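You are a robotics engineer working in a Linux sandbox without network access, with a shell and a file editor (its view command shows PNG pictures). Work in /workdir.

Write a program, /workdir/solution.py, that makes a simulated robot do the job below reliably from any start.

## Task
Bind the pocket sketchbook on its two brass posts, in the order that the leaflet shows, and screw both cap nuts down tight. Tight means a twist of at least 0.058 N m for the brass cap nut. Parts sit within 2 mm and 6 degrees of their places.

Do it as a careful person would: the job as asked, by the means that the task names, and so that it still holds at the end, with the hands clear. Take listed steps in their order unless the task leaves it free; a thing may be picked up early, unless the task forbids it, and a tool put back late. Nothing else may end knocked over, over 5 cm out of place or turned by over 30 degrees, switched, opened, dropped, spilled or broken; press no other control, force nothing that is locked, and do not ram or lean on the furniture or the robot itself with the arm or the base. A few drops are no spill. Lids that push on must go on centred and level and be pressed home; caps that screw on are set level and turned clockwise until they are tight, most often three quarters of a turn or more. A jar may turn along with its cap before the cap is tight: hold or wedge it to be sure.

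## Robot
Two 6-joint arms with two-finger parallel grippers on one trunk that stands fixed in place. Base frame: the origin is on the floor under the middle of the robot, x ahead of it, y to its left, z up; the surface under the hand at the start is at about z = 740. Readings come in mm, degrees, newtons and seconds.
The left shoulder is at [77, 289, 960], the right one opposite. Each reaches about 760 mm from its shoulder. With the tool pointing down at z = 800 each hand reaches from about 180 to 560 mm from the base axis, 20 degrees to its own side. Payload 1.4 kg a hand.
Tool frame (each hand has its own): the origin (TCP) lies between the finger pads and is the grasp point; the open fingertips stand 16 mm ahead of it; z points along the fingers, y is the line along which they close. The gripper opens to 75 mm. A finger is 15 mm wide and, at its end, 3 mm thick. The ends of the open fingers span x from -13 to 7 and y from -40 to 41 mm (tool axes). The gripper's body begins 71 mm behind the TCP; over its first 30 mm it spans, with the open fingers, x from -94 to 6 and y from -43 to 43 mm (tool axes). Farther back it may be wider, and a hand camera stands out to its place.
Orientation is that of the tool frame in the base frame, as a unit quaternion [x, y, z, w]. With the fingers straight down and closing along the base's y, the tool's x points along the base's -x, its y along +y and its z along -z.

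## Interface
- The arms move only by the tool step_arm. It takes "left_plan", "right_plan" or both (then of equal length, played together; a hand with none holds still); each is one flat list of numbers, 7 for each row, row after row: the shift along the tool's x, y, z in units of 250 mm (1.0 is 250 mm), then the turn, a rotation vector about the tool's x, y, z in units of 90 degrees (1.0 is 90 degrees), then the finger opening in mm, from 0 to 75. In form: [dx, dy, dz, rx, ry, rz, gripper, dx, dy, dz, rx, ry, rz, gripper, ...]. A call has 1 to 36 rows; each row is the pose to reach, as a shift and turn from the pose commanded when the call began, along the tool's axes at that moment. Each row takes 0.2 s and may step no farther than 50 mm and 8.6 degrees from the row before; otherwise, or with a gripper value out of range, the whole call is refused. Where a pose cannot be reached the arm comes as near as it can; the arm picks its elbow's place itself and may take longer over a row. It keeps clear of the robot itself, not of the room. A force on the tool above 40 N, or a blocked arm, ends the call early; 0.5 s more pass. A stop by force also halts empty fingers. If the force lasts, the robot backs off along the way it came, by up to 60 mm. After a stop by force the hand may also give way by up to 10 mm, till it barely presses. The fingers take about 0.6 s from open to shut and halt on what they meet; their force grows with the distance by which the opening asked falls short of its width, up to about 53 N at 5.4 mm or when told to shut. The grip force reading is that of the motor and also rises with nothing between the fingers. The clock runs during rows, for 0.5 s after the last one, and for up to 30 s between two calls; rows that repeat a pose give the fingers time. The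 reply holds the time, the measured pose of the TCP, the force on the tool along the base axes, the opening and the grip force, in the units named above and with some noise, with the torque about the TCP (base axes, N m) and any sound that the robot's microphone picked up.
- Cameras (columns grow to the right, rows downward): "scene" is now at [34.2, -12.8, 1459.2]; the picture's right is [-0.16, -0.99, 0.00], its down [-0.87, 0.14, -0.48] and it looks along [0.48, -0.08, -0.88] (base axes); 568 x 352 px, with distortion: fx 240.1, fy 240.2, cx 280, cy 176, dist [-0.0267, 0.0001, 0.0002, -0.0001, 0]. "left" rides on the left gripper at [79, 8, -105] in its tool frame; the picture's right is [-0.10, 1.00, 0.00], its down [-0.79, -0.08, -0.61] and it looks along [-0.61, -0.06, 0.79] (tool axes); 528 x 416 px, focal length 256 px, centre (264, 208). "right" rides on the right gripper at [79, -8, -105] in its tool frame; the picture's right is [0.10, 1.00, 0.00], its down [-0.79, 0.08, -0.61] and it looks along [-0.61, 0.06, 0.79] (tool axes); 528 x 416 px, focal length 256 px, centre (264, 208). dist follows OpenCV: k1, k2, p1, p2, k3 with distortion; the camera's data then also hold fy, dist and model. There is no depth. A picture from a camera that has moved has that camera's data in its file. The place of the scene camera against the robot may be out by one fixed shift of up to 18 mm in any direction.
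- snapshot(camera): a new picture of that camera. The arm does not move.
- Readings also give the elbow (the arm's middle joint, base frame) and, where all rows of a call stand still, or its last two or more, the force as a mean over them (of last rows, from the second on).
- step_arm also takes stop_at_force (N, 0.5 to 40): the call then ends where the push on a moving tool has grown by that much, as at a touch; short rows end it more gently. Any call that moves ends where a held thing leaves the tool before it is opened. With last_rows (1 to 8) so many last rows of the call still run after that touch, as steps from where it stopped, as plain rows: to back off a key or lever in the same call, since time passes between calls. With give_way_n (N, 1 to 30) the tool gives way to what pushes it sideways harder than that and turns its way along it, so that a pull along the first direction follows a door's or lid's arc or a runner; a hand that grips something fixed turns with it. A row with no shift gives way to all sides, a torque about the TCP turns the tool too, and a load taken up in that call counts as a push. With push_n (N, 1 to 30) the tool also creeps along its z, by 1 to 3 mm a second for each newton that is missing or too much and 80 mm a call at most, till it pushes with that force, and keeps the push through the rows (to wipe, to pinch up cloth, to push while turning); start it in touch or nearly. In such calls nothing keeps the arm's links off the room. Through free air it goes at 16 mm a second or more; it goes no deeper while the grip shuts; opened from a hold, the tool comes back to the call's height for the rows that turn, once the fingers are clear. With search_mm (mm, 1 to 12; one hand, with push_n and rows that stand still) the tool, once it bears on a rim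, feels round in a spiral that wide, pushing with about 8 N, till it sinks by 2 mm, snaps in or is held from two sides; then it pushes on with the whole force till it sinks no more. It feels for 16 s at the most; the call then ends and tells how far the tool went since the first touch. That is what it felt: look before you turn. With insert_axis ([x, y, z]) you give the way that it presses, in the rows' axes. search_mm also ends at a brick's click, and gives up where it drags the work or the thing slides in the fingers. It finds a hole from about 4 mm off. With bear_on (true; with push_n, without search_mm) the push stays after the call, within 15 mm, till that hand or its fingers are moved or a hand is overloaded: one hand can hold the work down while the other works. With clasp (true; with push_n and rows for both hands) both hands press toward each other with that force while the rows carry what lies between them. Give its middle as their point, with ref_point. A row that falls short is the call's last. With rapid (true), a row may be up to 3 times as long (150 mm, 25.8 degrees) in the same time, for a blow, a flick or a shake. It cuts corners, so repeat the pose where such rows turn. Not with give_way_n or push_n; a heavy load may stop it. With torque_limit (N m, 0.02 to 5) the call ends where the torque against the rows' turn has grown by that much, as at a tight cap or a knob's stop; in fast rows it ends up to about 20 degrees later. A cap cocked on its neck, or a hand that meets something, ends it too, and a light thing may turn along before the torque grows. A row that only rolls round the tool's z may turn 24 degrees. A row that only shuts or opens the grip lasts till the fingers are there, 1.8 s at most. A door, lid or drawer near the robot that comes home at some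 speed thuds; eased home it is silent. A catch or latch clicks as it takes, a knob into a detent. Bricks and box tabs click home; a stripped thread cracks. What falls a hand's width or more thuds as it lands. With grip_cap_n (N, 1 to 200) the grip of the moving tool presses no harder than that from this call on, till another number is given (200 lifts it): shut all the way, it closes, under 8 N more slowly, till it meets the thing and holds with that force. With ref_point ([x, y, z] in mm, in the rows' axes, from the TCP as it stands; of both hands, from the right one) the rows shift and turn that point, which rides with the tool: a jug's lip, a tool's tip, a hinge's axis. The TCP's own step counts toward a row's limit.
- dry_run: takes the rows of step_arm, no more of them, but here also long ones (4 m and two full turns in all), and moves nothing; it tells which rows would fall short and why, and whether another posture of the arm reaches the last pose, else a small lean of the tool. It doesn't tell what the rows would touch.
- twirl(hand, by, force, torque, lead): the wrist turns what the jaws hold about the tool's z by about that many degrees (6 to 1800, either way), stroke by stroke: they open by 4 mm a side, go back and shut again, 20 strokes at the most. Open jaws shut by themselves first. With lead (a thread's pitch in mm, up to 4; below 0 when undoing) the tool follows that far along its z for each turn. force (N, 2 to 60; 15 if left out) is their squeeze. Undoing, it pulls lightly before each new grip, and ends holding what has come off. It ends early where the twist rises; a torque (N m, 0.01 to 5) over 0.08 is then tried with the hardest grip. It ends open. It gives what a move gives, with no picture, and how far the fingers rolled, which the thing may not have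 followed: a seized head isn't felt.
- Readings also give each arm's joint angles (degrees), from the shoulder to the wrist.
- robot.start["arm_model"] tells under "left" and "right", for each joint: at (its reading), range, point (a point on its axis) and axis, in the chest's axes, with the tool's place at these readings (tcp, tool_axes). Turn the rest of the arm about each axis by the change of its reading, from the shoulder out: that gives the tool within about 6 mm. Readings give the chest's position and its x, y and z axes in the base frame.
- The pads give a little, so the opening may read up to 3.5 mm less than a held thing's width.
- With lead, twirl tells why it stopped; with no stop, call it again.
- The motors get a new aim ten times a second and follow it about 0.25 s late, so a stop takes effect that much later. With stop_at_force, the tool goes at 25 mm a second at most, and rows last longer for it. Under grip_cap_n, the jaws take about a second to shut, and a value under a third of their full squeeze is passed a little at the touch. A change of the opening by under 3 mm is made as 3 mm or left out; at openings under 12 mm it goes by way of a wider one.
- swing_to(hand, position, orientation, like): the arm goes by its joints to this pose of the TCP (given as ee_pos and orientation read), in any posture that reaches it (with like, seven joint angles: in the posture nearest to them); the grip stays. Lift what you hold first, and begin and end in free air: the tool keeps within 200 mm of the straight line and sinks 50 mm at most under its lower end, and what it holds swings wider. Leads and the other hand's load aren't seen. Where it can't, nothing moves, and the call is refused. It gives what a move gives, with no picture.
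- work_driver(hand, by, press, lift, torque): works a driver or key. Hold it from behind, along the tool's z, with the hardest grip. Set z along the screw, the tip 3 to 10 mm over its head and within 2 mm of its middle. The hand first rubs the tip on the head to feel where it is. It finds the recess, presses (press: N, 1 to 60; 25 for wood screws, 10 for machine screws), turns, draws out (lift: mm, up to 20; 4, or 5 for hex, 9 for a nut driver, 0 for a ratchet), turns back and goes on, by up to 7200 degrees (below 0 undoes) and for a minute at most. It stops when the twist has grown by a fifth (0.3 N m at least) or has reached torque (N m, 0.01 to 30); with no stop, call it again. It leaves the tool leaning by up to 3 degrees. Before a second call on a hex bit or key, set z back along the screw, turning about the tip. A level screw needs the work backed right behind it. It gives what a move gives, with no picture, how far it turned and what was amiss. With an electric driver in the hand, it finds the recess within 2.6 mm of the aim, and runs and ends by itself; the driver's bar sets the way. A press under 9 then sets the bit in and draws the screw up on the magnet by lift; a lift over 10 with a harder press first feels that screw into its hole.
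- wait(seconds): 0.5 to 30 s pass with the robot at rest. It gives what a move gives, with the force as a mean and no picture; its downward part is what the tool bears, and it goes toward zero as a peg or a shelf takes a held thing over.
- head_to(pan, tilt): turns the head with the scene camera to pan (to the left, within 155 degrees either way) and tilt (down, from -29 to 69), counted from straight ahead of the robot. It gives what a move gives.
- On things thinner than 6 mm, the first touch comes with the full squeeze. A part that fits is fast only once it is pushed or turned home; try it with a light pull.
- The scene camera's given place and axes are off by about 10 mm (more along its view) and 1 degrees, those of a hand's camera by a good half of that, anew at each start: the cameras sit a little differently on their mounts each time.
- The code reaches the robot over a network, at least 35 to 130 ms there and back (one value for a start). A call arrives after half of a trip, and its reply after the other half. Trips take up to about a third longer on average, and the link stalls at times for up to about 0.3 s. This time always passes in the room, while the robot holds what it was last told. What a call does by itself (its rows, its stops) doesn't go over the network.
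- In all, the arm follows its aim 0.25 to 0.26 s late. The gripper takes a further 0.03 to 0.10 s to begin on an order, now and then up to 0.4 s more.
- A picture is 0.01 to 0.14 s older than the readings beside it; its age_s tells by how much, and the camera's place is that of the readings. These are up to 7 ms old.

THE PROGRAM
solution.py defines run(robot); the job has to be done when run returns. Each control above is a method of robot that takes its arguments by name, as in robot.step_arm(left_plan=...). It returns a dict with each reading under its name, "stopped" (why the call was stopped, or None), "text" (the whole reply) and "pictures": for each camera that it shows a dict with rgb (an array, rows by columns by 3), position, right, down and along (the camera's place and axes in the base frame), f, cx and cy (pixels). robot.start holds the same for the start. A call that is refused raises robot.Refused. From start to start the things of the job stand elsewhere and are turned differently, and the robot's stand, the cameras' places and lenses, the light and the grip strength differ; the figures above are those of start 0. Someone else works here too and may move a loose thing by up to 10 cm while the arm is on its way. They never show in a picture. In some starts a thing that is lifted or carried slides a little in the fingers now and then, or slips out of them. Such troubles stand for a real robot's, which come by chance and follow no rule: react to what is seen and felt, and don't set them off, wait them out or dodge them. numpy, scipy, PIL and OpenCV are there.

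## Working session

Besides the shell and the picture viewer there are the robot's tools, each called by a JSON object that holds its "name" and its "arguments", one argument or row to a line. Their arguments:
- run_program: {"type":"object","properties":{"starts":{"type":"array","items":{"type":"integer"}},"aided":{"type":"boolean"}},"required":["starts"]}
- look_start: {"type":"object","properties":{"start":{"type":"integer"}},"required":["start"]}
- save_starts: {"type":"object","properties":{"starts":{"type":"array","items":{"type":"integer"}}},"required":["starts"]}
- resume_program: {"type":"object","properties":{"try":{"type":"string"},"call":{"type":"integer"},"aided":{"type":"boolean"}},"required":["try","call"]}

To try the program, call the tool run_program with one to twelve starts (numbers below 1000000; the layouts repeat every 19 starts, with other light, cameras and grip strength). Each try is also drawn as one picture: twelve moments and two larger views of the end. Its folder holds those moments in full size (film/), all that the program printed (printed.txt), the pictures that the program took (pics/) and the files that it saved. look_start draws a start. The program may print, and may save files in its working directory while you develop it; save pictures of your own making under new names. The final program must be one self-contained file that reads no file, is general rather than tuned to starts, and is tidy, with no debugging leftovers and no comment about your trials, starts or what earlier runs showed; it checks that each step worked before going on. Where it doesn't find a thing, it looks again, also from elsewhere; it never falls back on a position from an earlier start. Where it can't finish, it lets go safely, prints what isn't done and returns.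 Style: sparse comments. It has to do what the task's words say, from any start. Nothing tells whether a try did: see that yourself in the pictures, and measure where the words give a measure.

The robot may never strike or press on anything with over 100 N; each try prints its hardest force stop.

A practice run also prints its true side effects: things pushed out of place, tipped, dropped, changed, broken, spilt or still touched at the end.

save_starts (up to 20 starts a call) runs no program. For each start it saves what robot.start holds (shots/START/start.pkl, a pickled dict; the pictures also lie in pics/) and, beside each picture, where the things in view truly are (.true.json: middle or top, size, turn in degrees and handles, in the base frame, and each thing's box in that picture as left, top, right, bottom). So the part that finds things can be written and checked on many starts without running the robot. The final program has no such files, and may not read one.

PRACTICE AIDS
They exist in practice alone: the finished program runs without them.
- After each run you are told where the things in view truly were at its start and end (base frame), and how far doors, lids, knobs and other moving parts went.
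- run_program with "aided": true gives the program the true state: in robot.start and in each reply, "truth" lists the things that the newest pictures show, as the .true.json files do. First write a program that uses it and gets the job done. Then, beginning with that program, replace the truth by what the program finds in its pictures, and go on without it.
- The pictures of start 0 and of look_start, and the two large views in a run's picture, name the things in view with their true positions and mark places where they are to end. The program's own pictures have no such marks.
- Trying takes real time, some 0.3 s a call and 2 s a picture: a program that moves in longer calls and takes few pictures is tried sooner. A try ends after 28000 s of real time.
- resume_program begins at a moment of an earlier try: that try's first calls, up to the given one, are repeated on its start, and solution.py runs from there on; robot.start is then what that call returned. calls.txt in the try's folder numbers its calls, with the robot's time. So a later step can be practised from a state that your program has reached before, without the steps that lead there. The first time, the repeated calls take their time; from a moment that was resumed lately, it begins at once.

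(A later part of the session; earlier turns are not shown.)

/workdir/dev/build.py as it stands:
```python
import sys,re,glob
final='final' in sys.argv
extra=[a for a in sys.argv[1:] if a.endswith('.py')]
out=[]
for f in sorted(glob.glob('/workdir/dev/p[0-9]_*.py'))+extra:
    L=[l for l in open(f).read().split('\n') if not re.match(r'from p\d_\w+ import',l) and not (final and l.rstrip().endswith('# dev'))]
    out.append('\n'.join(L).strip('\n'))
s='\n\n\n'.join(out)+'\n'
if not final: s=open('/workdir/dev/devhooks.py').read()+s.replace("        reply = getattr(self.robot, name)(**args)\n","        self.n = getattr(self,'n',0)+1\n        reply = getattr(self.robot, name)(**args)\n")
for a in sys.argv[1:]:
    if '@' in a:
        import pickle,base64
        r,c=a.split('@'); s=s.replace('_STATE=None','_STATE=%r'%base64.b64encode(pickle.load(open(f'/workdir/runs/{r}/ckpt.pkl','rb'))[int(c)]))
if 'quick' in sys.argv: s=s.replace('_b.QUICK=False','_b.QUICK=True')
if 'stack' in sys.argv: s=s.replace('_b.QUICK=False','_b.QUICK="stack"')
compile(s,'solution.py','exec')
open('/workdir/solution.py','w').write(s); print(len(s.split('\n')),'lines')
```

```bash
cd /workdir; cat dev/p5_binder.py
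```

```text
from p4_table import *  # dev
# ---------------------------------------------------------------- stacking

STATIONS = ((270, 320, 950, 0, 0), (350, 300, 950, 0, 16), (330, 40, 930, 0, 16), (260, 60, 950, 0, 0))
MORE_STATIONS = ((260, 400, 890, 10, -8), (430, 390, 890, 5, 16), (380, 240, 890, -15, 12), (400, 110, 890, -35, 20),
                 (260, 150, 890, -30, -8))
BOOK_PLACE = flat(350, 0, TABLE + BACK.thick, 10)
CARRY, PLATE_FORCE = 828., 32.
THREAD, SWAY = 8., 2 * np.sin(np.arange(19) * np.pi / 3)
PLAY = np.array([.5, .5, 0, 0, 0, 1.7])


def tip_drop(lean):
    """How far the fingertips reach under the TCP."""
    return max(FINGER[[0, 1, 4]] @ (np.sin(np.radians(lean)), 0, np.cos(np.radians(lean))))


def grasp(plate, x, yaw, lean, below):
    """Tool pose in the plate's frame, with the fingertips this far below its underside."""
    return hand_pose(x, 0, tip_drop(lean) - plate.thick - below, yaw, lean)


class Stacker:
    def __init__(self, robot):
        self.link, self.table = Link(robot), Table()
        self.arms = [Arm(self.link, side) for side in ('left', 'right')]
        self.idle_steps, self.chance = 0, np.random.default_rng(0)

    def whim(self):
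        """A random cost that grows while nothing is gained, so that a failed plan is not simply repeated."""
        return self.chance.random() * np.clip(self.idle_steps - 2, 0, 5)

    def other(self, arm):
        return self.arms[arm is self.arms[0]]

    def rise(self, arm):
        here = arm.pose()
        if here[2, 3] < CARRY - 5:
            arm.go(arm.reachable(shift(z=CARRY - here[2, 3]) @ here), 20, 10)

    def park(self, arm):
        home = hand_pose(230, arm.sign * 400, 930)
        if norm((home - arm.pose())[:3, 3]) > 20:
            self.rise(arm)
            arm.go(home, within=12)

    def travel(self, arm, goal, within=4.):
        """Go to a pose over the tops of the things, with the other arm out of the way."""
        if norm((goal - self.other(arm).pose())[:2, 3]) < 330 and not self.other(arm).holding_down:
            self.park(self.other(arm))
        here = arm.pose()
        if norm((goal - here)[:2, 3]) > 25 or abs(wrap(yaw_of(goal) - yaw_of(here))) > 12:
            self.rise(arm)
            if goal[2, 3] < CARRY - 5:
                arm.go(arm.reachable(shift(z=CARRY - goal[2, 3]) @ goal), within=10)
        arm.go(goal, within=within)

    def survey(self):
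        """Look the table over from above till every part is found, or at least the one needed next."""
        table = self.table
        table.seen, table.spots = [], []
        for stations in (STATIONS, MORE_STATIONS):
            for arm in self.arms:
                self.park(self.other(arm))
                arm.grip = 75.
                for x, y, z, yaw, lean in stations[::arm.sign]:
                    self.travel(arm, hand_pose(x, arm.sign * y, z, arm.sign * yaw, lean), 10)
                    view = arm.look()
                    if not arm.calibrated:
                        view = arm.calibrate(view)
                    if arm.calibrated:
                        table.absorb(arm, view)
            missing = table.resolve()
            if table.resolve_nuts() and not missing and all(arm.calibrated for arm in self.arms):
                return
        if not table.boards or missing & set(table.loose()[:1]) or not all(arm.calibrated for arm in self.arms):
            raise Trouble('not all the parts were found')

    def see(self, arm, plate, radius):
        """Measure a plate that lies in view, or the book's top for the back; gives its pose as this arm has to take it."""
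        table, view = self.table, arm.look()
        if plate is BACK and len(table.stack) > 1:
            return self.find_book(arm, view, view.hidden, radius, 1.5) @ shift(z=TABLE + BACK.thick - table.height())
        guess = table.places[plate]
        quality, M, way = settle(view, plate, guess, radius)
        if quality < .9:
            found = [settle(view, plate, guess, radius, leaning=True)]
            found += spot(view, plate, apply(guess, (plate.mid, 0, 0)), 130, leaning=True)[:1] if quality < .75 else []
            quality, M, way = max([(quality, M, way)] + found, key=lambda f: f[0])
        NOTE(view, 'see', M=M, rows=plate.model)  # dev
        LOG('see', plate.name, quality, way, twist(inv(guess) @ view.pose @ M))  # dev
        if quality < .6:
            raise Trouble(f'the {plate.name} is not where it was')
        if quality > .75 and table.lies_flat(plate, view.pose @ M):
            arm.level_by(view, (M, table.rest(plate, view.pose @ M)))
        return table.put(plate, view.pose @ M)

    def check_load(self, arm, view, radius=0):
        """Measure how the load sits in the fingers."""
        plate = arm.load
        if not arm.holds():
            raise Trouble(f'the {plate.name} has slipped out')
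        if plate is NUT:
            return self.check_nut(arm, view, 2 if radius else .05)
        M, found = view.fit(arm.held, plate.model, 4, (2, 2, 2, 2, 3, 1))
        if radius or share(found) < .8:
            tries = [(M, found)]
            for pitch in (0, -6, 6, -14, 14):
                pivot = shift(*apply(inv(arm.held) @ inv(arm.eye), (0, 0, 10)))
                poses = [arm.held @ pivot @ turn(y=pitch + d) @ inv(pivot) @ shift(x) for d in (-2, 2) for x in (-5, 0, 5)]
                tries.append(view.fit(view.align(poses, plate.model[::2], 10), plate.model, 4, (3, 3, 3, 3, 4, 1.5)))
                if share(tries[-1][1]) > .85:
                    break
            M, found = max(tries, key=lambda t: share(t[1]))
        NOTE(view, 'held', M=M, rows=plate.model, found=found)  # dev
        if radius or share(found) < .85 or norm(twist(inv(arm.held) @ M)) > .8: LOG('held', share(found), twist(inv(arm.held) @ M))  # dev
        if share(found) < .55:
            raise Trouble(f'the {plate.name} does not sit right in the fingers')
        arm.held = M

    @staticmethod
    def check_nut(arm, view, play):
        starts = [arm.held @ shift(x) for x in (0, -2.5, 2.5)]
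        fits = [view.fit(M, nut_outline, 3, (3, .3, play, .1, .1, .1), plain=3) for M in starts]
        M, found = max(fits, key=lambda f: np.nansum(f[1]) - norm((f[0] - arm.held)[:3, 3]))
        NOTE(view, 'held', M=M, rows=nut_outline(M), found=found)  # dev
        LOG('held nut', share(found), np.isfinite(found).sum(), (arm.eye @ M)[:3, 3], 'free', (arm.eye @ view.fit(M, nut_outline, 3, (9, .3, 9, .1, .1, .1), plain=3)[0])[:3, 3])  # dev
        if share(found) > .6:
            arm.held = M

    def pick(self, arm, plate, G):
        """Take a plate, or the book by its back, by the long edges; gives False if it lies elsewhere than planned."""
        table = self.table
        W = planned = table.places[plate]
        single = plate is not BACK or len(table.stack) == 1
        over = shift(z=0 if single else table.height() - W[2, 3])
        arm.grip = 75.
        for back, radius in ((75, 24), (30, 8)):
            self.travel(arm, arm.reachable(W @ over @ G @ shift(z=-back)))
            W = self.see(arm, plate, radius)
            moved = twist(inv(planned) @ W)
            if norm(moved[:2]) > 30 or abs(moved[5]) > 10 or arm.access(W @ G) < -2:
                return False
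        if plate is not BACK and table.over_posts(W) and self.seat(arm, plate, W):
            return False
        arm.go(W @ G @ shift(z=-12), 15, 3)
        arm.move(W @ G, 4)
        LOG('down', twist(inv(W @ G) @ arm.pose()), arm.read('wrist_force'))  # dev
        width = arm.fingers(0., PLATE_FORCE)
        LOG('width', width, arm.read('finger_force'))  # dev
        if abs(width - plate.width) > 4:
            raise Trouble(f'the fingers missed the {plate.name}')
        arm.load, arm.held = plate, inv(arm.pose() @ arm.eye) @ W
        arm.go(arm.reachable(shift(z=25 if single else 12) @ arm.pose()), 8, 8)
        if single:
            self.check_load(arm, arm.look(), 10)
        return True

    @staticmethod
    def let_go(arm, opening=75.):
        arm.fingers(opening)
        arm.load = None
        arm.go(arm.reachable(arm.pose() @ shift(z=-45)), 10, 8)

    def set_down(self, arm, W):
        """Lay the load flat at this pose."""
        plate = arm.load
        G = arm.eye @ arm.held
        if plate is BACK and len(self.table.stack) > 1 and norm((arm.pose() @ G - W)[:2, 3]) < 200:
            arm.go(shift(z=14) @ W @ inv(G), 12)
        else:
            self.travel(arm, arm.reachable(shift(z=25) @ W @ inv(G)))
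        if plate is not BACK or len(self.table.stack) == 1:
            self.check_load(arm, arm.look())
        G = arm.eye @ arm.held
        arm.move(shift(z=max(0, self.tips_below(arm) - 1.5)) @ W @ inv(G), 5)
        self.let_go(arm)
        self.table.places[plate] = W

    @staticmethod
    def tips_below(arm):
        """How far the fingertips reach under the load."""
        return -apply(inv(arm.eye @ arm.held), FINGER[[0, 4]])[:, 2].min() - arm.load.thick

    # Grips and places

    def grips(self, plate, xs, yaws, leans):
        """The workable grips on a plate where it lies: (cost, arm, tool pose in the plate's frame)."""
        W = self.table.places[plate]
        relief = grown(self.table.relief(plate)[0], 4)
        bottom = W[2, 3] - plate.thick
        below = 3.5 if bottom > RIBS - 2 else 1.
        out = []
        for x in xs:
            blocked = max(0, under(relief, apply(W, [(x + dx, y, 0) for dx in (-8, 8) for y in (-40, 40)])).max() - bottom)
            for yaw in yaws:
                for lean in leans:
                    G = grasp(plate, x, yaw, lean, below)
                    for arm in self.arms:
                        room = arm.access(W @ G)
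                        if room > 2:
                            out.append((min(blocked, 8) + 3 * ramp(room, 12, 2) + abs(lean - 6) / 8 + self.whim(), arm, G))
        return sorted(out, key=lambda g: g[0])

    def threading_room(self, arm, W, G):
        return min(arm.room(W @ G), arm.room(self.table.book() @ shift(z=POST_TOP + 12 - self.table.height()) @ G))

    def free_places(self, plate):
        """Level poses with flat, empty ground under the plate and the fingers."""
        relief, known = self.table.relief(plate)
        high, low = grown(relief, 12), -grown(-relief, 4)
        ground = np.array([(x, y, 0) for x in np.linspace(-80, 90, 15) for y in np.linspace(-36, 36, 7)])
        middles = np.array([(x, y, 0) for x in range(220, 600, 15) for y in range(-480, 481, 15)], float)
        middles = middles[under(known, middles) > 0]
        out = []
        for yaw in range(-180, 180, 10):
            points = middles[:, None] + ground @ rot((0, 0, yaw)).T
            z = under(high, points).max(1)
            free = (z <= BOARD) & (z == under(low, points).min(1)) & under(known, points).all(1)
            out += [flat(x, y, floor + plate.thick, yaw) @ shift(-plate.mid) for (x, y, _), floor in zip(middles[free], z[free])]
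        return out

    def relocate(self, plate, badness, gain=0.):
        """Lay a plate down in the best place that one grip allows; gives False if none is better by this much."""
        bare = plate is not BACK or len(self.table.stack) == 1
        balance = 50 if plate is BACK and bare else plate.mid
        grips = self.grips(plate, (30, 50, 70, 90, 110, 135), (0, 180), range(-26, 31, 8) if bare else (-4, 6, 16))
        grips = [(cost + abs(G[0, 3] - balance) / 20, arm, G) for cost, arm, G in grips]
        grips = sorted(grips, key=lambda g: g[0])[:40]
        limit, best = badness(self.table.places[plate]) - gain, (np.inf,)
        for bad, W in sorted(((badness(W), W) for W in self.free_places(plate)), key=lambda p: p[0]):
            for cost, arm, G in grips:
                if bad >= limit or bad + cost >= best[0]:
                    break
                if arm.access(W @ G) > 5:
                    best = bad + cost, arm, G, W
        if len(best) == 1:
            return False
        _, arm, G, W = best
        LOG('relocate', plate.name, best[0], arm.side, G[0, 3], twist(G @ DOWN)[3:], 'to', W[:3, 3], yaw_of(W))  # dev
        if self.pick(arm, plate, G):
            self.set_down(arm, W)
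            self.see(arm, plate, 16)
        return True

    @staticmethod
    def book_badness(W):
        miss = twist(inv(BOOK_PLACE) @ W)
        return norm(miss[:2]) / 10 + abs(miss[5]) / 3

    def turning_badness(self, W):
        """How ill a plate at this pose can be taken from the side of its holes."""
        room = max(arm.room(W @ hand_pose(30, 0, 8, 0, 12)) for arm in self.arms)
        return max(0, 22 - room) / 2 + norm(W[:2, 3] - (380, 0)) / 400

    # Threading

    def look_at_book(self, arm):
        """A picture, and its mask of all that hides the book."""
        view = arm.look()
        hidden = view.hidden.copy()
        if arm.load:
            self.check_load(arm, view)
            view.cover(hidden, apply(arm.held, arm.load.box), 2)
        return view, hidden

    def hide_nuts(self, view, M, hidden):
        hidden = hidden.copy()
        for side in self.table.turns:
            view.cover(hidden, apply(M, self.table.nut(side) + NUT_SHAPE), 3)
        return hidden

    def fit_book(self, arm, view, hidden, guess, radius, tilt):
        """Fit the top of the stack and its posts or nuts near a world pose: (quality, camera-frame pose)."""
        table = self.table
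        top = table.stack[-1]
        outline = top.outline[top.outline[:, 0] < (100 if self.other(arm).holding_down else 200)]
        guess = inv(view.pose) @ guess
        nearest = np.clip(inv(guess)[0, 3], -HOLE_IN, outline[:, 0].max())
        marks = np.vstack([outline[abs(outline[:, 0] - nearest) < 80][::2], table.heads(guess), table.end_edges(guess)])
        weight = .3 if table.turns else .4 * ramp(POST_TOP - table.height(), 0, 20)
        tries = []
        for yaw in (0, -4, 4, -8, 8):
            poses = [guess @ shift(nearest, 0, z) @ turn(z=yaw) @ shift(-nearest) for z in (-6, -3, 0, 3, 6)]
            M = view.align(poses, marks, radius, hidden)
            rows = outline[view.sees(view.trace(M, outline)[0], self.hide_nuts(view, M, 0 * hidden))]
            M, found = view.fit(M, lambda N: np.vstack([rows, table.heads(N)]), 4, (4, 4, 4, tilt, tilt, 3),
                                hidden=hidden, plain=3)
            edges, tips = np.split(found, [len(rows)])
            tries.append(((1 - weight) * share(edges) + weight * share(tips if np.isfinite(tips).any() else edges), M))
            tries[-1] += (np.vstack([rows, table.heads(M)]), found, share(edges), share(tips))  # dev
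            if tries[-1][0] > (.88 if radius > 10 else .8):
                break
        _t = max(tries, key=lambda t: t[0]); NOTE(view, 'book', M=_t[1], rows=_t[2], found=_t[3])  # dev
        LOG('book', _t[0], _t[4], _t[5], len(tries), twist(inv(guess) @ _t[1])); tries = [t[:2] for t in tries]  # dev
        return max(tries, key=lambda t: t[0])

    def find_book(self, arm, view, hidden, radius, tilt=.25):
        """Measure the book; gives the pose of its top as this arm has to take it."""
        table, top = self.table, self.table.stack[-1]
        fits = [self.fit_book(arm, view, hidden, table.book(), radius, tilt)]
        if fits[0][0] < .72:
            fits.append(self.fit_book(arm, view, hidden, table.book(), 60, tilt))
        if max(f[0] for f in fits) < .72:
            view.hidden = hidden
            for _, W in candidates(view, top, apply(table.book(), (top.mid, 0, 0)), 130, 2.5)[:2]:
                W = W if W[:3, 0] @ table.book()[:3, 0] > 0 else top.reversed(W)
                fits.append(self.fit_book(arm, view, hidden, W, 14, tilt))
        quality, M = max(fits, key=lambda f: f[0])
        if quality < .65:
            raise Trouble('the book is not where it was')
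        if quality > .75:
            arm.level_by(view, (M, table.height()))
        return table.put(top, view.pose @ M)

    def is_fast(self, arm, post):
        """Pull lightly: tells whether the post at this place of the book comes along with the held nut."""
        start, marks = arm.pose(), []
        for rise in (0, 7):
            arm.move(shift(z=rise) @ start, 3)
            view, hidden = self.look_at_book(arm)
            marks.append(view.pixels(apply(self.fit_book(arm, view, hidden, self.table.book(), 14, 1.5)[1], post)))
        LOG('pull', marks[1] - marks[0], (arm.pose() - start)[:3, 3], arm.read('wrist_force'))  # dev
        if norm(marks[1] - marks[0]) > 3.5:
            return False
        arm.move(start, 3)
        return True

    def lower(self, arm, place, aside, nudges):
        """Bring the load over the post tips, to this place in the book's frame, and down on them.
        Gives the tool's pose as a function of the load's height over the tips."""
        table, load = self.table, arm.load
        top, height = table.stack[-1], POST_TOP - table.height()
        book, seat, nudge = table.book(), np.eye(4), 0

        def goal(gap):
            return book @ place @ shift(nudge, 0, height + gap + load.thick)

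        def over(gap, x=0):
            return goal(gap) @ shift(x) @ inv(arm.eye @ arm.held)

        def track():
            nonlocal book
            view, hidden = self.look_at_book(arm)
            M = inv(view.pose) @ book @ seat
            hidden = hide_posts(view, M, height, self.hide_nuts(view, M, hidden))
            spread = (1.2, 1.5, .5, .15, .15, .5)
            fits = [view.fit(M, top.outline, 4, spread, hidden=hidden, plain=3)]
            if share(fits[0][1]) < .92:
                fits += [view.fit(M @ shift(*d), top.outline, 4, spread, hidden=hidden, plain=3)
                         for d in ((0, -2.5), (0, 2.5), (-1.5, -2), (1.5, -2), (-1.5, 2), (1.5, 2))]
            M, found = max(fits, key=lambda f: np.nansum(f[1]) - 2 * np.sum(f[1] == 0))
            NOTE(view, 'top', M=M, rows=top.outline, found=found)  # dev
            _d = twist(inv(book @ seat) @ view.pose @ M)[[0, 1, 2, 5]]  # dev
            book = view.pose @ M @ inv(seat)
            LOG('track', share(found), int(np.isfinite(found).sum()), _d, 'E', twist(inv(goal(0)) @ view.pose @ arm.held), arm.read('wrist_force'))  # dev
            return twist(inv(goal(0)) @ view.pose @ arm.held)

        tilt = 1.5 if height > 25 else .25
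        self.travel(arm, arm.reachable(over(45, aside / 2)))
        book = self.find_book(arm, *self.look_at_book(arm), 30, tilt)
        for nudge in nudges:
            arm.stroke(over(8 if aside else 15, aside))
            view, hidden = self.look_at_book(arm)
            book = self.find_book(arm, view, hidden, 8, tilt)
            M = inv(view.pose) @ book
            hidden = self.hide_nuts(view, M, hidden)
            T = view.fit(M, top.outline, 2.5, (1, 1, .2, .1, .1, 1), hidden=hide_posts(view, M, height, hidden.copy()), plain=3)[0]
            P = view.fit(T, posts(height), 2.5, (.4, .4, .05, .05, .05, 1.2), hidden=hidden, plain=3)[0]
            seat = untwist(np.clip(twist(inv(P) @ T), -PLAY, PLAY))
            book = view.pose @ T @ inv(seat)
            for k in range(6):
                arm.stroke(over(4.5))
                miss = track()
                if norm(miss[:2]) + .3 * abs(miss[5]) < (1.2 if k else .5) and abs(miss[2] - 4.5) < 2 and norm(miss[3:5]) < 1.5:
                    break
            arm.plunge(over(4.5), 10.5)
            gap = track()[2]
            table.put(top, book)
            if self.is_fast(arm, place[:3, 3]) if load is NUT else gap < -2.5:
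                return over
            arm.stroke(over(8))
        raise Trouble(f'the {load.name} does not go on')

    def thread(self, arm):
        """Lower the held plate over both posts, swaying it past the ledge under their threads, and let it go."""
        table, plate = self.table, arm.load
        over = self.lower(arm, np.eye(4), 15, (0, 0, .7, -.7, 0))
        rest = max(self.tips_below(arm), 0) + 3 - (POST_TOP - table.height())
        deep = max(rest, -THREAD - 5)
        for _ in range(4 * (deep < -THREAD - 2)):
            arm.follow([over(gap, x) for gap, x in zip(np.linspace(-5, deep, len(SWAY)), SWAY)], 0.)
            LOG('sway', plate.name, deep, (arm.pose() - over(deep))[:3, 3], arm.read('wrist_force'))  # dev
            if (arm.pose() - over(deep))[2, 3] < 2:
                arm.move(over(rest), 3)
                break
        LOG('release', self.tips_below(arm), rest, (arm.pose() - over(rest))[:3, 3], arm.read('wrist_force'))  # dev
        table.places[plate] = table.book() @ shift(z=plate.thick)
        self.let_go(arm)
        W = self.see(arm, plate, 16)
        if table.over_posts(W):
            self.seat(arm, plate, W)

    def seat(self, arm, plate, W):
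        """Add a plate that lies over the posts to the stack, rubbing it down if it hangs; tells whether it is down."""
        table = self.table
        ledge = POST_TOP - THREAD - table.height()
        for rubs in range(4):
            rise = W[2, 3] - plate.thick - table.height()
            LOG('seat', plate.name, rubs, rise, twist(W @ inv(levelled(W)))[3:])  # dev
            if rise < np.clip(ledge / 2, 2, 4) and (rubs or ledge > 8):
                table.stack.append(plate)
                del table.places[plate]
                table.put(plate, W)
                return True
            if rubs == 3 or rise > ledge + 5:
                return False
            self.rub(arm, levelled(W))
            W = self.see(arm, plate, 16)

    def rub(self, arm, W):
        """Rub a plate to and fro between its holes with the shut fingers."""
        lookout = arm.pose()
        lean = max((4, 12, 19, 26), key=lambda a: min(arm.room(W @ hand_pose(10, 0, 16, 0, a)), 15) - a / 10)
        touch = hand_pose(10, 0, tip_drop(lean), 0, lean)
        arm.fingers(0.)
        self.travel(arm, W @ shift(z=6) @ touch, 3)
        arm.follow([W @ shift(1.5 * x, 0, z) @ touch for x, z in zip(SWAY, np.linspace(2, -5, len(SWAY)))], 0.)
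        LOG('rub', lean, (arm.pose() - W @ touch)[:3, 3], arm.read('wrist_force'))  # dev
        self.travel(arm, lookout)
        arm.fingers(75.)

    def stack_next(self):
        """One step toward the next layer."""
        plate = self.table.loose()[0]
        if self.book_badness(self.table.places[BACK]) > 6 and self.relocate(BACK, self.book_badness, 3):
            return
        W = self.table.places[plate]
        grips = [g for g in self.grips(plate, (30,), (0,), (12, 19, 26)) if self.threading_room(g[1], W, g[2]) > 4]
        if grips:
            _, arm, G = grips[0]
            if self.pick(arm, plate, G):
                self.thread(arm)
        elif not self.relocate(plate, self.turning_badness):
            raise Trouble(f'the {plate.name} cannot be reached')
```

```bash
cd /workdir; cat dev/p6_nuts.py
```

```text
from p5_binder import *  # dev
# ---------------------------------------------------------------- the nuts

NUT_FORCE, TIGHT_FORCE, HOLD_FORCE = 20., 60., 25.
NUT_DEPTH, OVER_COVER, STROKE, STROKE_OPENING = 11., 20., 70, 26.
# Twists (N m) of a nut that bears firmly on the cover and of one at its stop; 0.058 is asked for.
FIRM, STOPPED = .14, .3
PATIENCE = 12
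LEANS = (-34, -26, -16, -8, 0, 8, 16, 24, 32)
HOLD = hand_pose(138, 0, tip_drop(30) - sum(plate.thick for plate in (BACK,) + ORDER), 180, 30)
# Fingertips, then the other low points of the hand.
TIPS = np.array([(x, y, z) for x, z in ((5.6, 16), (-6.8, 14.1), (-14, 6)) for y in (-20, -12, 12, 20)])
BULK = np.array([(x, y, z) for x, z in ((-50, -36), (-94, -71), (-96, -150), (96, -92), (7, -45)) for y in (-45, 0, 45)])


def nut_grip(X, yaw, lean=0):
    return hand_pose(*X, yaw, lean) @ shift(z=-NUT_DEPTH)


def nut_height(pitch):
    """How high the middle of a nut with this pitch is over the ground."""
    across, along = abs(np.sin(np.radians(pitch))), abs(np.cos(np.radians(pitch)))
    return max(NUT_R * across + NUT_WALL * along, NUT_END * across + NUT_HALF * along)


def post_grip(book, side, heading):
    """Tool pose round the nut on a post, with the fingertips just over the cover."""
    return levelled(book) @ hand_pose(0, side * POST_Y, OVER_COVER, heading)


def intrusion(relief, M, points):
    P = apply(M, points)
    return np.maximum(under(relief, P) - P[:, 2], 0)


class Binder(Stacker):
    def sight(self, arm, X, radius):
        """The loose nut that shows best near a place, or None."""
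        view = arm.look()
        view.hidden = self.hide_nuts(view, inv(view.pose) @ self.table.book(), view.hidden)
        spots = [view.on_level(view.project(P), X[2]) for _, P in brass_spots(view)[:6] if norm((P - X)[:2]) < radius]
        best = min((Sighting(view, P) for P in [X] + spots), key=lambda s: s.misfit.min() + norm(s.X - X) / 150)
        NOTE(view, 'nut', M=inv(view.pose) @ frame(rot(np.degrees(np.cross(UP, AXES[best.misfit.argmin()])) * 1.2), best.X), rows=NUT_SHAPE[36:72:3])  # dev
        LOG('sight', best.misfit.min(), best.misfit[0], best.X, norm(best.X - X), len(spots))  # dev
        return best if best.misfit.min() < 3 and best.misfit[0] < 5 else None

    def inspect(self, X):
        """Look at a loose nut from three sides: its middle and the way to its closed end, or None."""
        sightings = []
        for roll in (0, -60, 60) * 2:
            arm = min(self.arms, key=lambda arm: norm(X - arm.base))
            arm.grip = 75.
            self.travel(arm, arm.reachable(nut_grip(X, arm.azimuth(X) + roll) @ shift(z=-50)), 8)
            seen = self.sight(arm, X, 130)
            if seen:
                sightings = [s for s in sightings if norm(np.cross(seen.X - s.X, s.ray)) < 12] + [seen]
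                X = seen.X
            elif roll and not sightings:
                return None
            if len(sightings) >= 3:
                break
        if len(sightings) < 2:
            return None
        across = [np.eye(3) - np.outer(s.ray, s.ray) for s in sightings]
        X = np.linalg.solve(sum(across) + .02 * np.eye(3), sum(A @ s.X for A, s in zip(across, sightings)) + .02 * X)
        misfit = np.mean([s.misfit for s in sightings], 0)
        axis = AXES[np.argmin(misfit + .4 * ((AXES[:, 2] > .05) & (AXES[:, 2] < 1)))]
        closed = sum(s.closed_end(axis) for s in sightings)
        LOG('triangulated', X)  # dev
        X[2] = np.clip(self.table.floor(X) + nut_height(np.degrees(np.arccos(axis[2]))), X[2] - 4, X[2] + 1)
        X[:2] = np.mean([s.view.on_level(s.view.project(s.X), X[2]) for s in sightings], 0)[:2]
        LOG('inspect', X, axis, misfit.min(), misfit[0], closed, self.table.floor(X))  # dev
        return (X, axis if closed >= 0 else -axis) if misfit.min() < 2.8 else None

    def nut_grips(self, X, axis):
        """The workable grips on a loose nut: (cost, arm, yaw, lean, the nut's pitch toward the camera)."""
        relief = self.table.relief(X)[0]
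        soft, wide = cv2.GaussianBlur(relief, (0, 0), 1.5), grown(relief, 8)
        out = []
        for yaw in range(-180, 180, 10):
            ahead, aside, up = rot((0, 0, -yaw)) @ axis
            for lean in LEANS if abs(aside) < .28 else ():
                G = nut_grip(X, yaw, lean)
                crowding = under(soft, apply(G, TIPS)).mean() - TABLE + intrusion(wide + 4, G, BULK).max()
                for arm in self.arms:
                    room = arm.access(G)
                    if room > 2:
                        cost = crowding + 4 * abs(aside) + 3 * ramp(room, 14, 2) + abs(arm.joints(G)[5]) / 100 + self.whim()
                        out.append((cost, arm, yaw, lean, np.degrees(np.arctan2(-ahead, up))))
        return sorted(out, key=lambda g: g[0])

    def nut_places(self, arm, X, lean):
        """The best flat, free and handy place to let go of a nut with this lean: (cost, point, yaw)."""
        relief, known = self.table.relief(X)
        high, low, wide = grown(relief, 28), -grown(-relief, 28), grown(relief, 8)
        points = np.array([(x, y, 0) for x in range(300, 540, 15) for y in range(-450, 451, 15)], float)
        points[:, 2] = under(high, points)
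        points = points[(points[:, 2] <= BOARD) & (points[:, 2] == under(low, points)) & (under(-grown(-known.astype(np.float32), 30), points) > 0)]
        costs = abs(norm((points - arm.base)[:, :2]) - 340) / 40 + norm((points - X)[:, :2]) / 150
        for k in np.argsort(costs)[:150]:
            for roll in (0, -30, 30, -60, 60):
                P, yaw = points[k] + 9.5 * UP, arm.azimuth(points[k]) + roll
                G = nut_grip(P, yaw, lean)
                if arm.access(G) > 6 and not intrusion(wide + 4, G, BULK).any():
                    return costs[k], points[k], yaw
        return np.inf, None, None

    def take_nut(self, arm, X, yaw, lean):
        arm.grip = 36.
        self.travel(arm, arm.reachable(nut_grip(X, yaw, lean) @ shift(z=-32)))
        for back in (15, 0, 0, 0):
            seen = self.sight(arm, X, 30 if back else 12)
            if not seen:
                return False
            X = seen.view.on_level(seen.view.project(seen.X), X[2])
            x, y, z = apply(inv(arm.pose()), X)
            LOG('  in tool', x, y, z, arm.read('wrist_force'))  # dev
            if abs(x) < 2.5 and abs(y) < 3.5 and z < NUT_DEPTH + (9 if arm.presses() else 2):
                break
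            arm.stroke(nut_grip(X, yaw, lean) @ shift(z=-back), .6)
        if not arm.presses():
            arm.plunge(nut_grip(X, yaw, lean), 3)
        x, _, z = apply(inv(arm.pose()), X)
        LOG('  touch', x, z, arm.read('wrist_force'))  # dev
        arm.load, arm.held = NUT, inv(arm.eye) @ shift(x, 0, np.clip(z, 9.5, 15)) @ DOWN
        arm.fingers(0., NUT_FORCE)
        LOG('width', arm.read('opening'))  # dev
        if not arm.holds():
            raise Trouble('the fingers missed the nut')
        arm.go(arm.reachable(shift(z=25) @ arm.pose()), 8, 8)
        if not lean:
            self.check_load(arm, arm.look(), 1)
        return True

    def put_nut(self, arm, P, yaw, lean, pitch):
        """Let the nut down on the ground at P; it stands up by itself if it is nearer upright than lying."""
        goal = hand_pose(*P + nut_height(pitch) * UP, yaw, lean) @ shift(*-(arm.eye @ arm.held)[:3, 3])
        self.travel(arm, arm.reachable(shift(z=22) @ goal))
        if not arm.holds():
            raise Trouble('the nut has slipped out')
        arm.stroke(shift(z=6) @ goal, .6)
        arm.plunge(shift(z=6) @ goal, 8)
        LOG('put', twist(inv(goal) @ arm.pose()), arm.read('wrist_force'))  # dev
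        arm.fingers(26.)
        self.let_go(arm, 40.)
        self.table.nuts.insert(0, P + NUT_HALF * UP)

    @staticmethod
    def stroke_room(arm, book, side, heading):
        return min(arm.access(post_grip(book, side, heading - k * STROKE)) for k in (0, .5, 1))

    def best_post(self, arm):
        """The bare post and the heading, counted from the book's, with the most room and the best view, or None."""
        options = []
        for side in self.table.bare():
            for heading in range(-170, 180, 10):
                room = self.stroke_room(arm, self.table.book(), side, heading)
                if room > 4:
                    options.append((min(room, 14) - abs(abs(heading) - 100) / 12 + side * arm.sign, side, heading))
        return max(options)[1:] if options else None

    def cap_next(self):
        """One step toward setting a nut on a bare post."""
        table = self.table
        if not table.nuts:
            self.survey()
            if not table.nuts:
                raise Trouble('no loose nut was found')
        X = table.nuts.pop(0)
        found = self.inspect(X)
        if not found:
            return table.no_nuts.append(X)
        X, axis = found
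        table.nuts = [X] + [P for P in table.nuts if norm((P - X)[:2]) > 45]
        grips = self.nut_grips(X, axis)
        if not grips:
            raise Trouble('the nut cannot be reached')
        direct = [g for g in grips if g[3] == 0 and g[0] < grips[0][0] + 4]
        if axis[2] > .97 and direct:
            _, arm, yaw, _, _ = direct[0]
            post = self.best_post(arm)
            if not post and not self.relocate(BACK, self.book_badness, 1):
                raise Trouble('the posts cannot be reached')
            if post and self.take_nut(arm, X, yaw, 0):
                del table.nuts[0]
                self.set_on(arm, *post)
            return
        places = {(arm, lean): self.nut_places(arm, X, lean) for arm in {g[1] for g in grips} for lean in LEANS}

        def badness(grip, lean):
            pitch = abs(wrap(grip[4] - grip[3] + lean))
            return grip[0] + places[grip[1], lean][0] + pitch / 8 + 8 * ramp(pitch, 35, 50) + (abs(grip[3]) + abs(lean)) / 40

        grip, after = min(((grip, lean) for grip in grips for lean in LEANS), key=lambda option: badness(*option))
        _, arm, yaw, lean, pitch = grip
        _, P, heading = places[arm, after]
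        LOG('right', arm.side, yaw, lean, pitch, 'to', P, heading, after, badness(grip, after))  # dev
        if P is None:
            raise Trouble('there is no place to stand the nut up')
        if self.take_nut(arm, X, yaw, lean):
            del table.nuts[0]
            self.put_nut(arm, P, heading, after, pitch - lean + after)

    def approach(self, arm, side, heading):
        """Measure the book from above at both ends of a stroke."""
        for h in (heading - STROKE, heading):
            self.travel(arm, arm.reachable(shift(z=60) @ post_grip(self.table.book(), side, h)))
            book = self.find_book(arm, *self.look_at_book(arm), 30, 1.5)
        return book

    def set_on(self, arm, side, heading):
        """Set the held nut on a post and start it on the thread."""
        self.approach(arm, side, heading)
        self.lower(arm, flat(0, side * POST_Y, 0, heading), 0, (0, 1.2, -1.2, 2.4, -2.4, 0))
        self.table.turns[side] = 0
        self.twist_nut(arm, side, (arm.eye @ arm.held)[:3, 3], NUT_FORCE, 1)
        self.let_go(arm, STROKE_OPENING)
        arm.fingers(75.)
        self.see(arm, BACK, 24)

    def twist_nut(self, arm, side, place, force, parts):
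        """Grip the nut at this place in the tool and turn it clockwise by a stroke; gives the twists felt on the way."""
        pivot = apply(arm.pose(), place)
        start, twists = shift(*-pivot - 1.5 * UP) @ arm.pose() @ shift(y=place[1]), []
        for angles in np.linspace((0, 1), (parts - 1, parts), parts) * STROKE / parts:
            angles = np.linspace(*angles, int(STROKE / parts / 8) + 2)
            arm.follow([shift(*pivot) @ turn(z=-a) @ start for a in angles], 0., grip_cap_n=force)
            if abs(arm.read('opening') - NUT.width) > 3:
                del self.table.turns[side]
                raise Trouble('the nut is not on its post')
            self.table.turns[side] += STROKE / parts
            readings = [arm.read('torque')[2]]
            while len(readings) < 3 and np.mean(readings) > STOPPED:
                readings.append(arm.link.call('wait', seconds=.5)[f'{arm.side}_torque'][2])
            twists.append(np.mean(readings))
            LOG('  twist', np.array(readings), (arm.joints(arm.aim) - arm.joints(arm.reading()))[5], arm.read('finger_force'), arm.read('wrist_force'), twist(inv(shift(*pivot) @ turn(z=-angles[-1]) @ start) @ arm.pose())[:3])  # dev
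            if twists[-1] > STOPPED:
                break
        return twists

    def turn_back(self, arm, side, heading):
        """Open the fingers a little and turn them back round the nut."""
        book = self.table.book()
        now = wrap(yaw_of(arm.pose()) + 180 - yaw_of(book))
        headings = np.linspace(now, heading, int(abs(heading - now) / 8) + 2)
        arm.follow([post_grip(book, side, h) for h in headings], STROKE_OPENING)

    def straddle(self, arm, side, heading):
        """Get the nut on a post between the open fingers; gives its place in the tool."""
        for _ in range(5):
            book = self.find_book(arm, *self.look_at_book(arm), 10)
            place = apply(inv(arm.pose()), apply(book, (0, side * POST_Y, OVER_COVER - NUT_DEPTH)))
            LOG('  post in tool', place, book[:2, 3], yaw_of(book))  # dev
            if (abs(place - NUT_DEPTH * UP) < (2.5, 2.5, 2)).all():
                return place
            arm.move(post_grip(book, side, heading), 5)
        raise Trouble('the fingers do not get round the nut')

    def screw_down(self, arm, side, heading):
        """Turn a nut, stroke by stroke, till it stops or has long been bearing firmly on the cover."""
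        table, firm = self.table, []
        arm.grip = STROKE_OPENING
        arm.move(shift(z=22) @ post_grip(self.approach(arm, side, heading), side, heading), 8)
        for _ in range(9 * 360 // STROKE):
            nearly_down = table.nut(side)[2] < NUT_HALF + .1
            place = self.straddle(arm, side, heading)
            twists = self.twist_nut(arm, side, place, *((TIGHT_FORCE, 4) if nearly_down else (NUT_FORCE, 1)))
            LOG('turns', side, table.turns[side], table.book()[:3, 3], yaw_of(table.book()), TRUTH(self))  # dev
            self.turn_back(arm, side, heading)
            if QUICK and _ == 1: table.tight.add(side); self.rise(arm); table.nut = lambda s: Table.nut(SimpleNamespace(tight=(), turns=table.turns), s); return  # dev
            if twists[-1] > STOPPED or nearly_down and np.mean(twists) > FIRM:
                firm.append(max(twists))
            if twists[-1] > STOPPED or len(firm) == 6:
                break
        else:
            raise Trouble('the nut does not get tight')
        arm.go(shift(z=25) @ arm.pose(), 8)
        if self.nut_gap(arm, side) > 2.5:
            raise Trouble('the nut has jammed above the cover')
        print(f'A nut is down on the cover and tight at {max(firm):.2f} N m.')
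        table.tight.add(side)
        self.rise(arm)

    def nut_gap(self, arm, side):
        view, hidden = self.look_at_book(arm)
        seated = inv(view.pose) @ self.find_book(arm, view, hidden, 10) @ shift(0, side * POST_Y, NUT_HALF)
        fits = [view.fit(seated @ shift(z=z), nut_outline, 3, (.3, .3, 3, .3, .3, .1), plain=3) for z in (0, 2, 4)]
        M, found = max(fits, key=lambda f: share(f[1]))
        NOTE(view, 'nut', M=M, rows=nut_outline(M), found=found)  # dev
        LOG('nut gap', share(found), (inv(seated) @ M)[:3, 3])  # dev
        return (inv(seated) @ M)[2, 3]

    def roles(self, W):
        """For the book at this pose: (badness, the arm that turns, its heading). The other clamps the far end."""
        book = levelled(W, self.table.height())
        arm, heading = (self.arms[1], -80) if yaw_of(book) > 0 else (self.arms[0], 150)
        if abs(abs(yaw_of(book)) - 95) > 40:
            return 99, arm, heading
        room = min(self.other(arm).access(book @ HOLD), *(self.stroke_room(arm, book, s, heading) for s in (1, -1)))
        return max(20 - room, 0) + norm((book - self.table.book())[:2, 3]) / 100, arm, heading

    def clamp(self, holder):
        """Square the layers and hold the book by its far end."""
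        book, holder.grip = self.table.book(), 75.
        for back, radius in ((90, 30), (50, 8)):
            self.travel(holder, holder.reachable(book @ HOLD @ shift(z=-back)))
            book = self.find_book(holder, *self.look_at_book(holder), radius, 1.5)
        holder.go(book @ HOLD @ shift(z=-12), 15, 3)
        holder.move(book @ HOLD, 4)
        width = holder.fingers(0., HOLD_FORCE)
        LOG('clamp', width, twist(inv(book @ HOLD) @ holder.pose()), holder.read('wrist_force'))  # dev
        if abs(width - COVER.width + .5) > 2.5:
            raise Trouble('the layers could not be squared')
        holder.holding_down = True

    def tighten(self):
        """One step toward two tight nuts."""
        table = self.table
        badness, arm, heading = self.roles(table.places[BACK])
        if badness > 14:
            if not self.relocate(BACK, lambda W: self.roles(W)[0], 1):
                raise Trouble('there is no place to hold the book')
            return
        holder = self.other(arm)
        self.park(arm)
        self.clamp(holder)
        for side in {1, -1} - table.tight:
            self.screw_down(arm, side, heading)
        self.park(arm)
        holder.holding_down = False
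        self.let_go(holder)

    def next_step(self):
        if self.table.loose():
            self.stack_next()
        elif self.table.bare():
            self.cap_next()
        else:
            self.tighten()

    def lay_aside(self, arm):
        """Lay the load down in a free place or, failing that, straight below."""
        try:
            self.rise(arm)
            if arm.load is NUT:
                _, P, yaw = self.nut_places(arm, arm.pose()[:3, 3], 0)
                self.put_nut(arm, P, yaw, 0, 0)
            else:
                G, here = inv(arm.eye @ arm.held), arm.pose() @ arm.eye @ arm.held
                places = sorted(self.free_places(arm.load), key=lambda W: norm(twist(inv(here) @ W)))
                self.set_down(arm, next((W for W in places if arm.access(W @ G) > 5), self.table.places[arm.load]))
        except Trouble:
            if arm.holds():
                arm.move(shift(z=TABLE + 16 - arm.pose()[2, 3]) @ arm.pose(), 5, stop_at_force=6)

    def clear_hands(self):
        """Lay down what is held, let go, and take both arms out of the way."""
        for arm in sorted(self.arms, key=lambda arm: arm.holding_down):
            if arm.holds():
                self.lay_aside(arm)
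            arm.load, arm.holding_down = None, False
            if arm.grip == 0:
                self.let_go(arm, min(arm.read('opening') + 14, 75.))
            self.park(arm)

    def progress(self):
        return len(self.table.stack) + len(self.table.turns) + len(self.table.tight)

    def missing(self):
        table = self.table
        return [f'the {plate.name} is not on the posts' for plate in table.loose()] + (
            [f'{2 - len(table.tight)} of the 2 nuts not tight'] if len(table.tight) < 2 else [])

    def work(self):
        """Go on step by step, with a new look at everything after each trouble, till done or stuck."""
        lost, best = True, 0
        if RESTORE(self, (BACK, NUT) + ORDER): lost = False  # dev
        while self.missing() and self.idle_steps < PATIENCE:
            try:
                if lost:
                    self.clear_hands()
                    self.survey()
                    lost = False
                CKPT(self)  # dev
                if QUICK == 'stack' and not self.table.loose() or self.link.now['time'] > (1300 if QUICK else 4000): break  # dev
                self.next_step()
            except (Trouble, self.link.robot.Refused) as trouble:
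                print(f'Taking a new look, as {trouble}.')
                LOG('TROUBLE', trouble); TRACE()  # dev
                lost = True
            except Exception: SAVE(); raise  # dev
            self.idle_steps = 0 if self.progress() > best else self.idle_steps + 1
            best = max(best, self.progress())


def run(robot):
    PATCH(robot)  # dev
    binder = Binder(robot)
    binder.work()
    SAVE()  # dev
    try:
        binder.clear_hands()
    except (Trouble, robot.Refused) as trouble:
        print(f'The hands could not be cleared: {trouble}.')
    print('Not done: ' + '; '.join(binder.missing()) + '.' if binder.missing() else 'The sketchbook is bound.')
```

```bash
cd /workdir; python3 dev/build.py quick
```

```text
1920 lines
```

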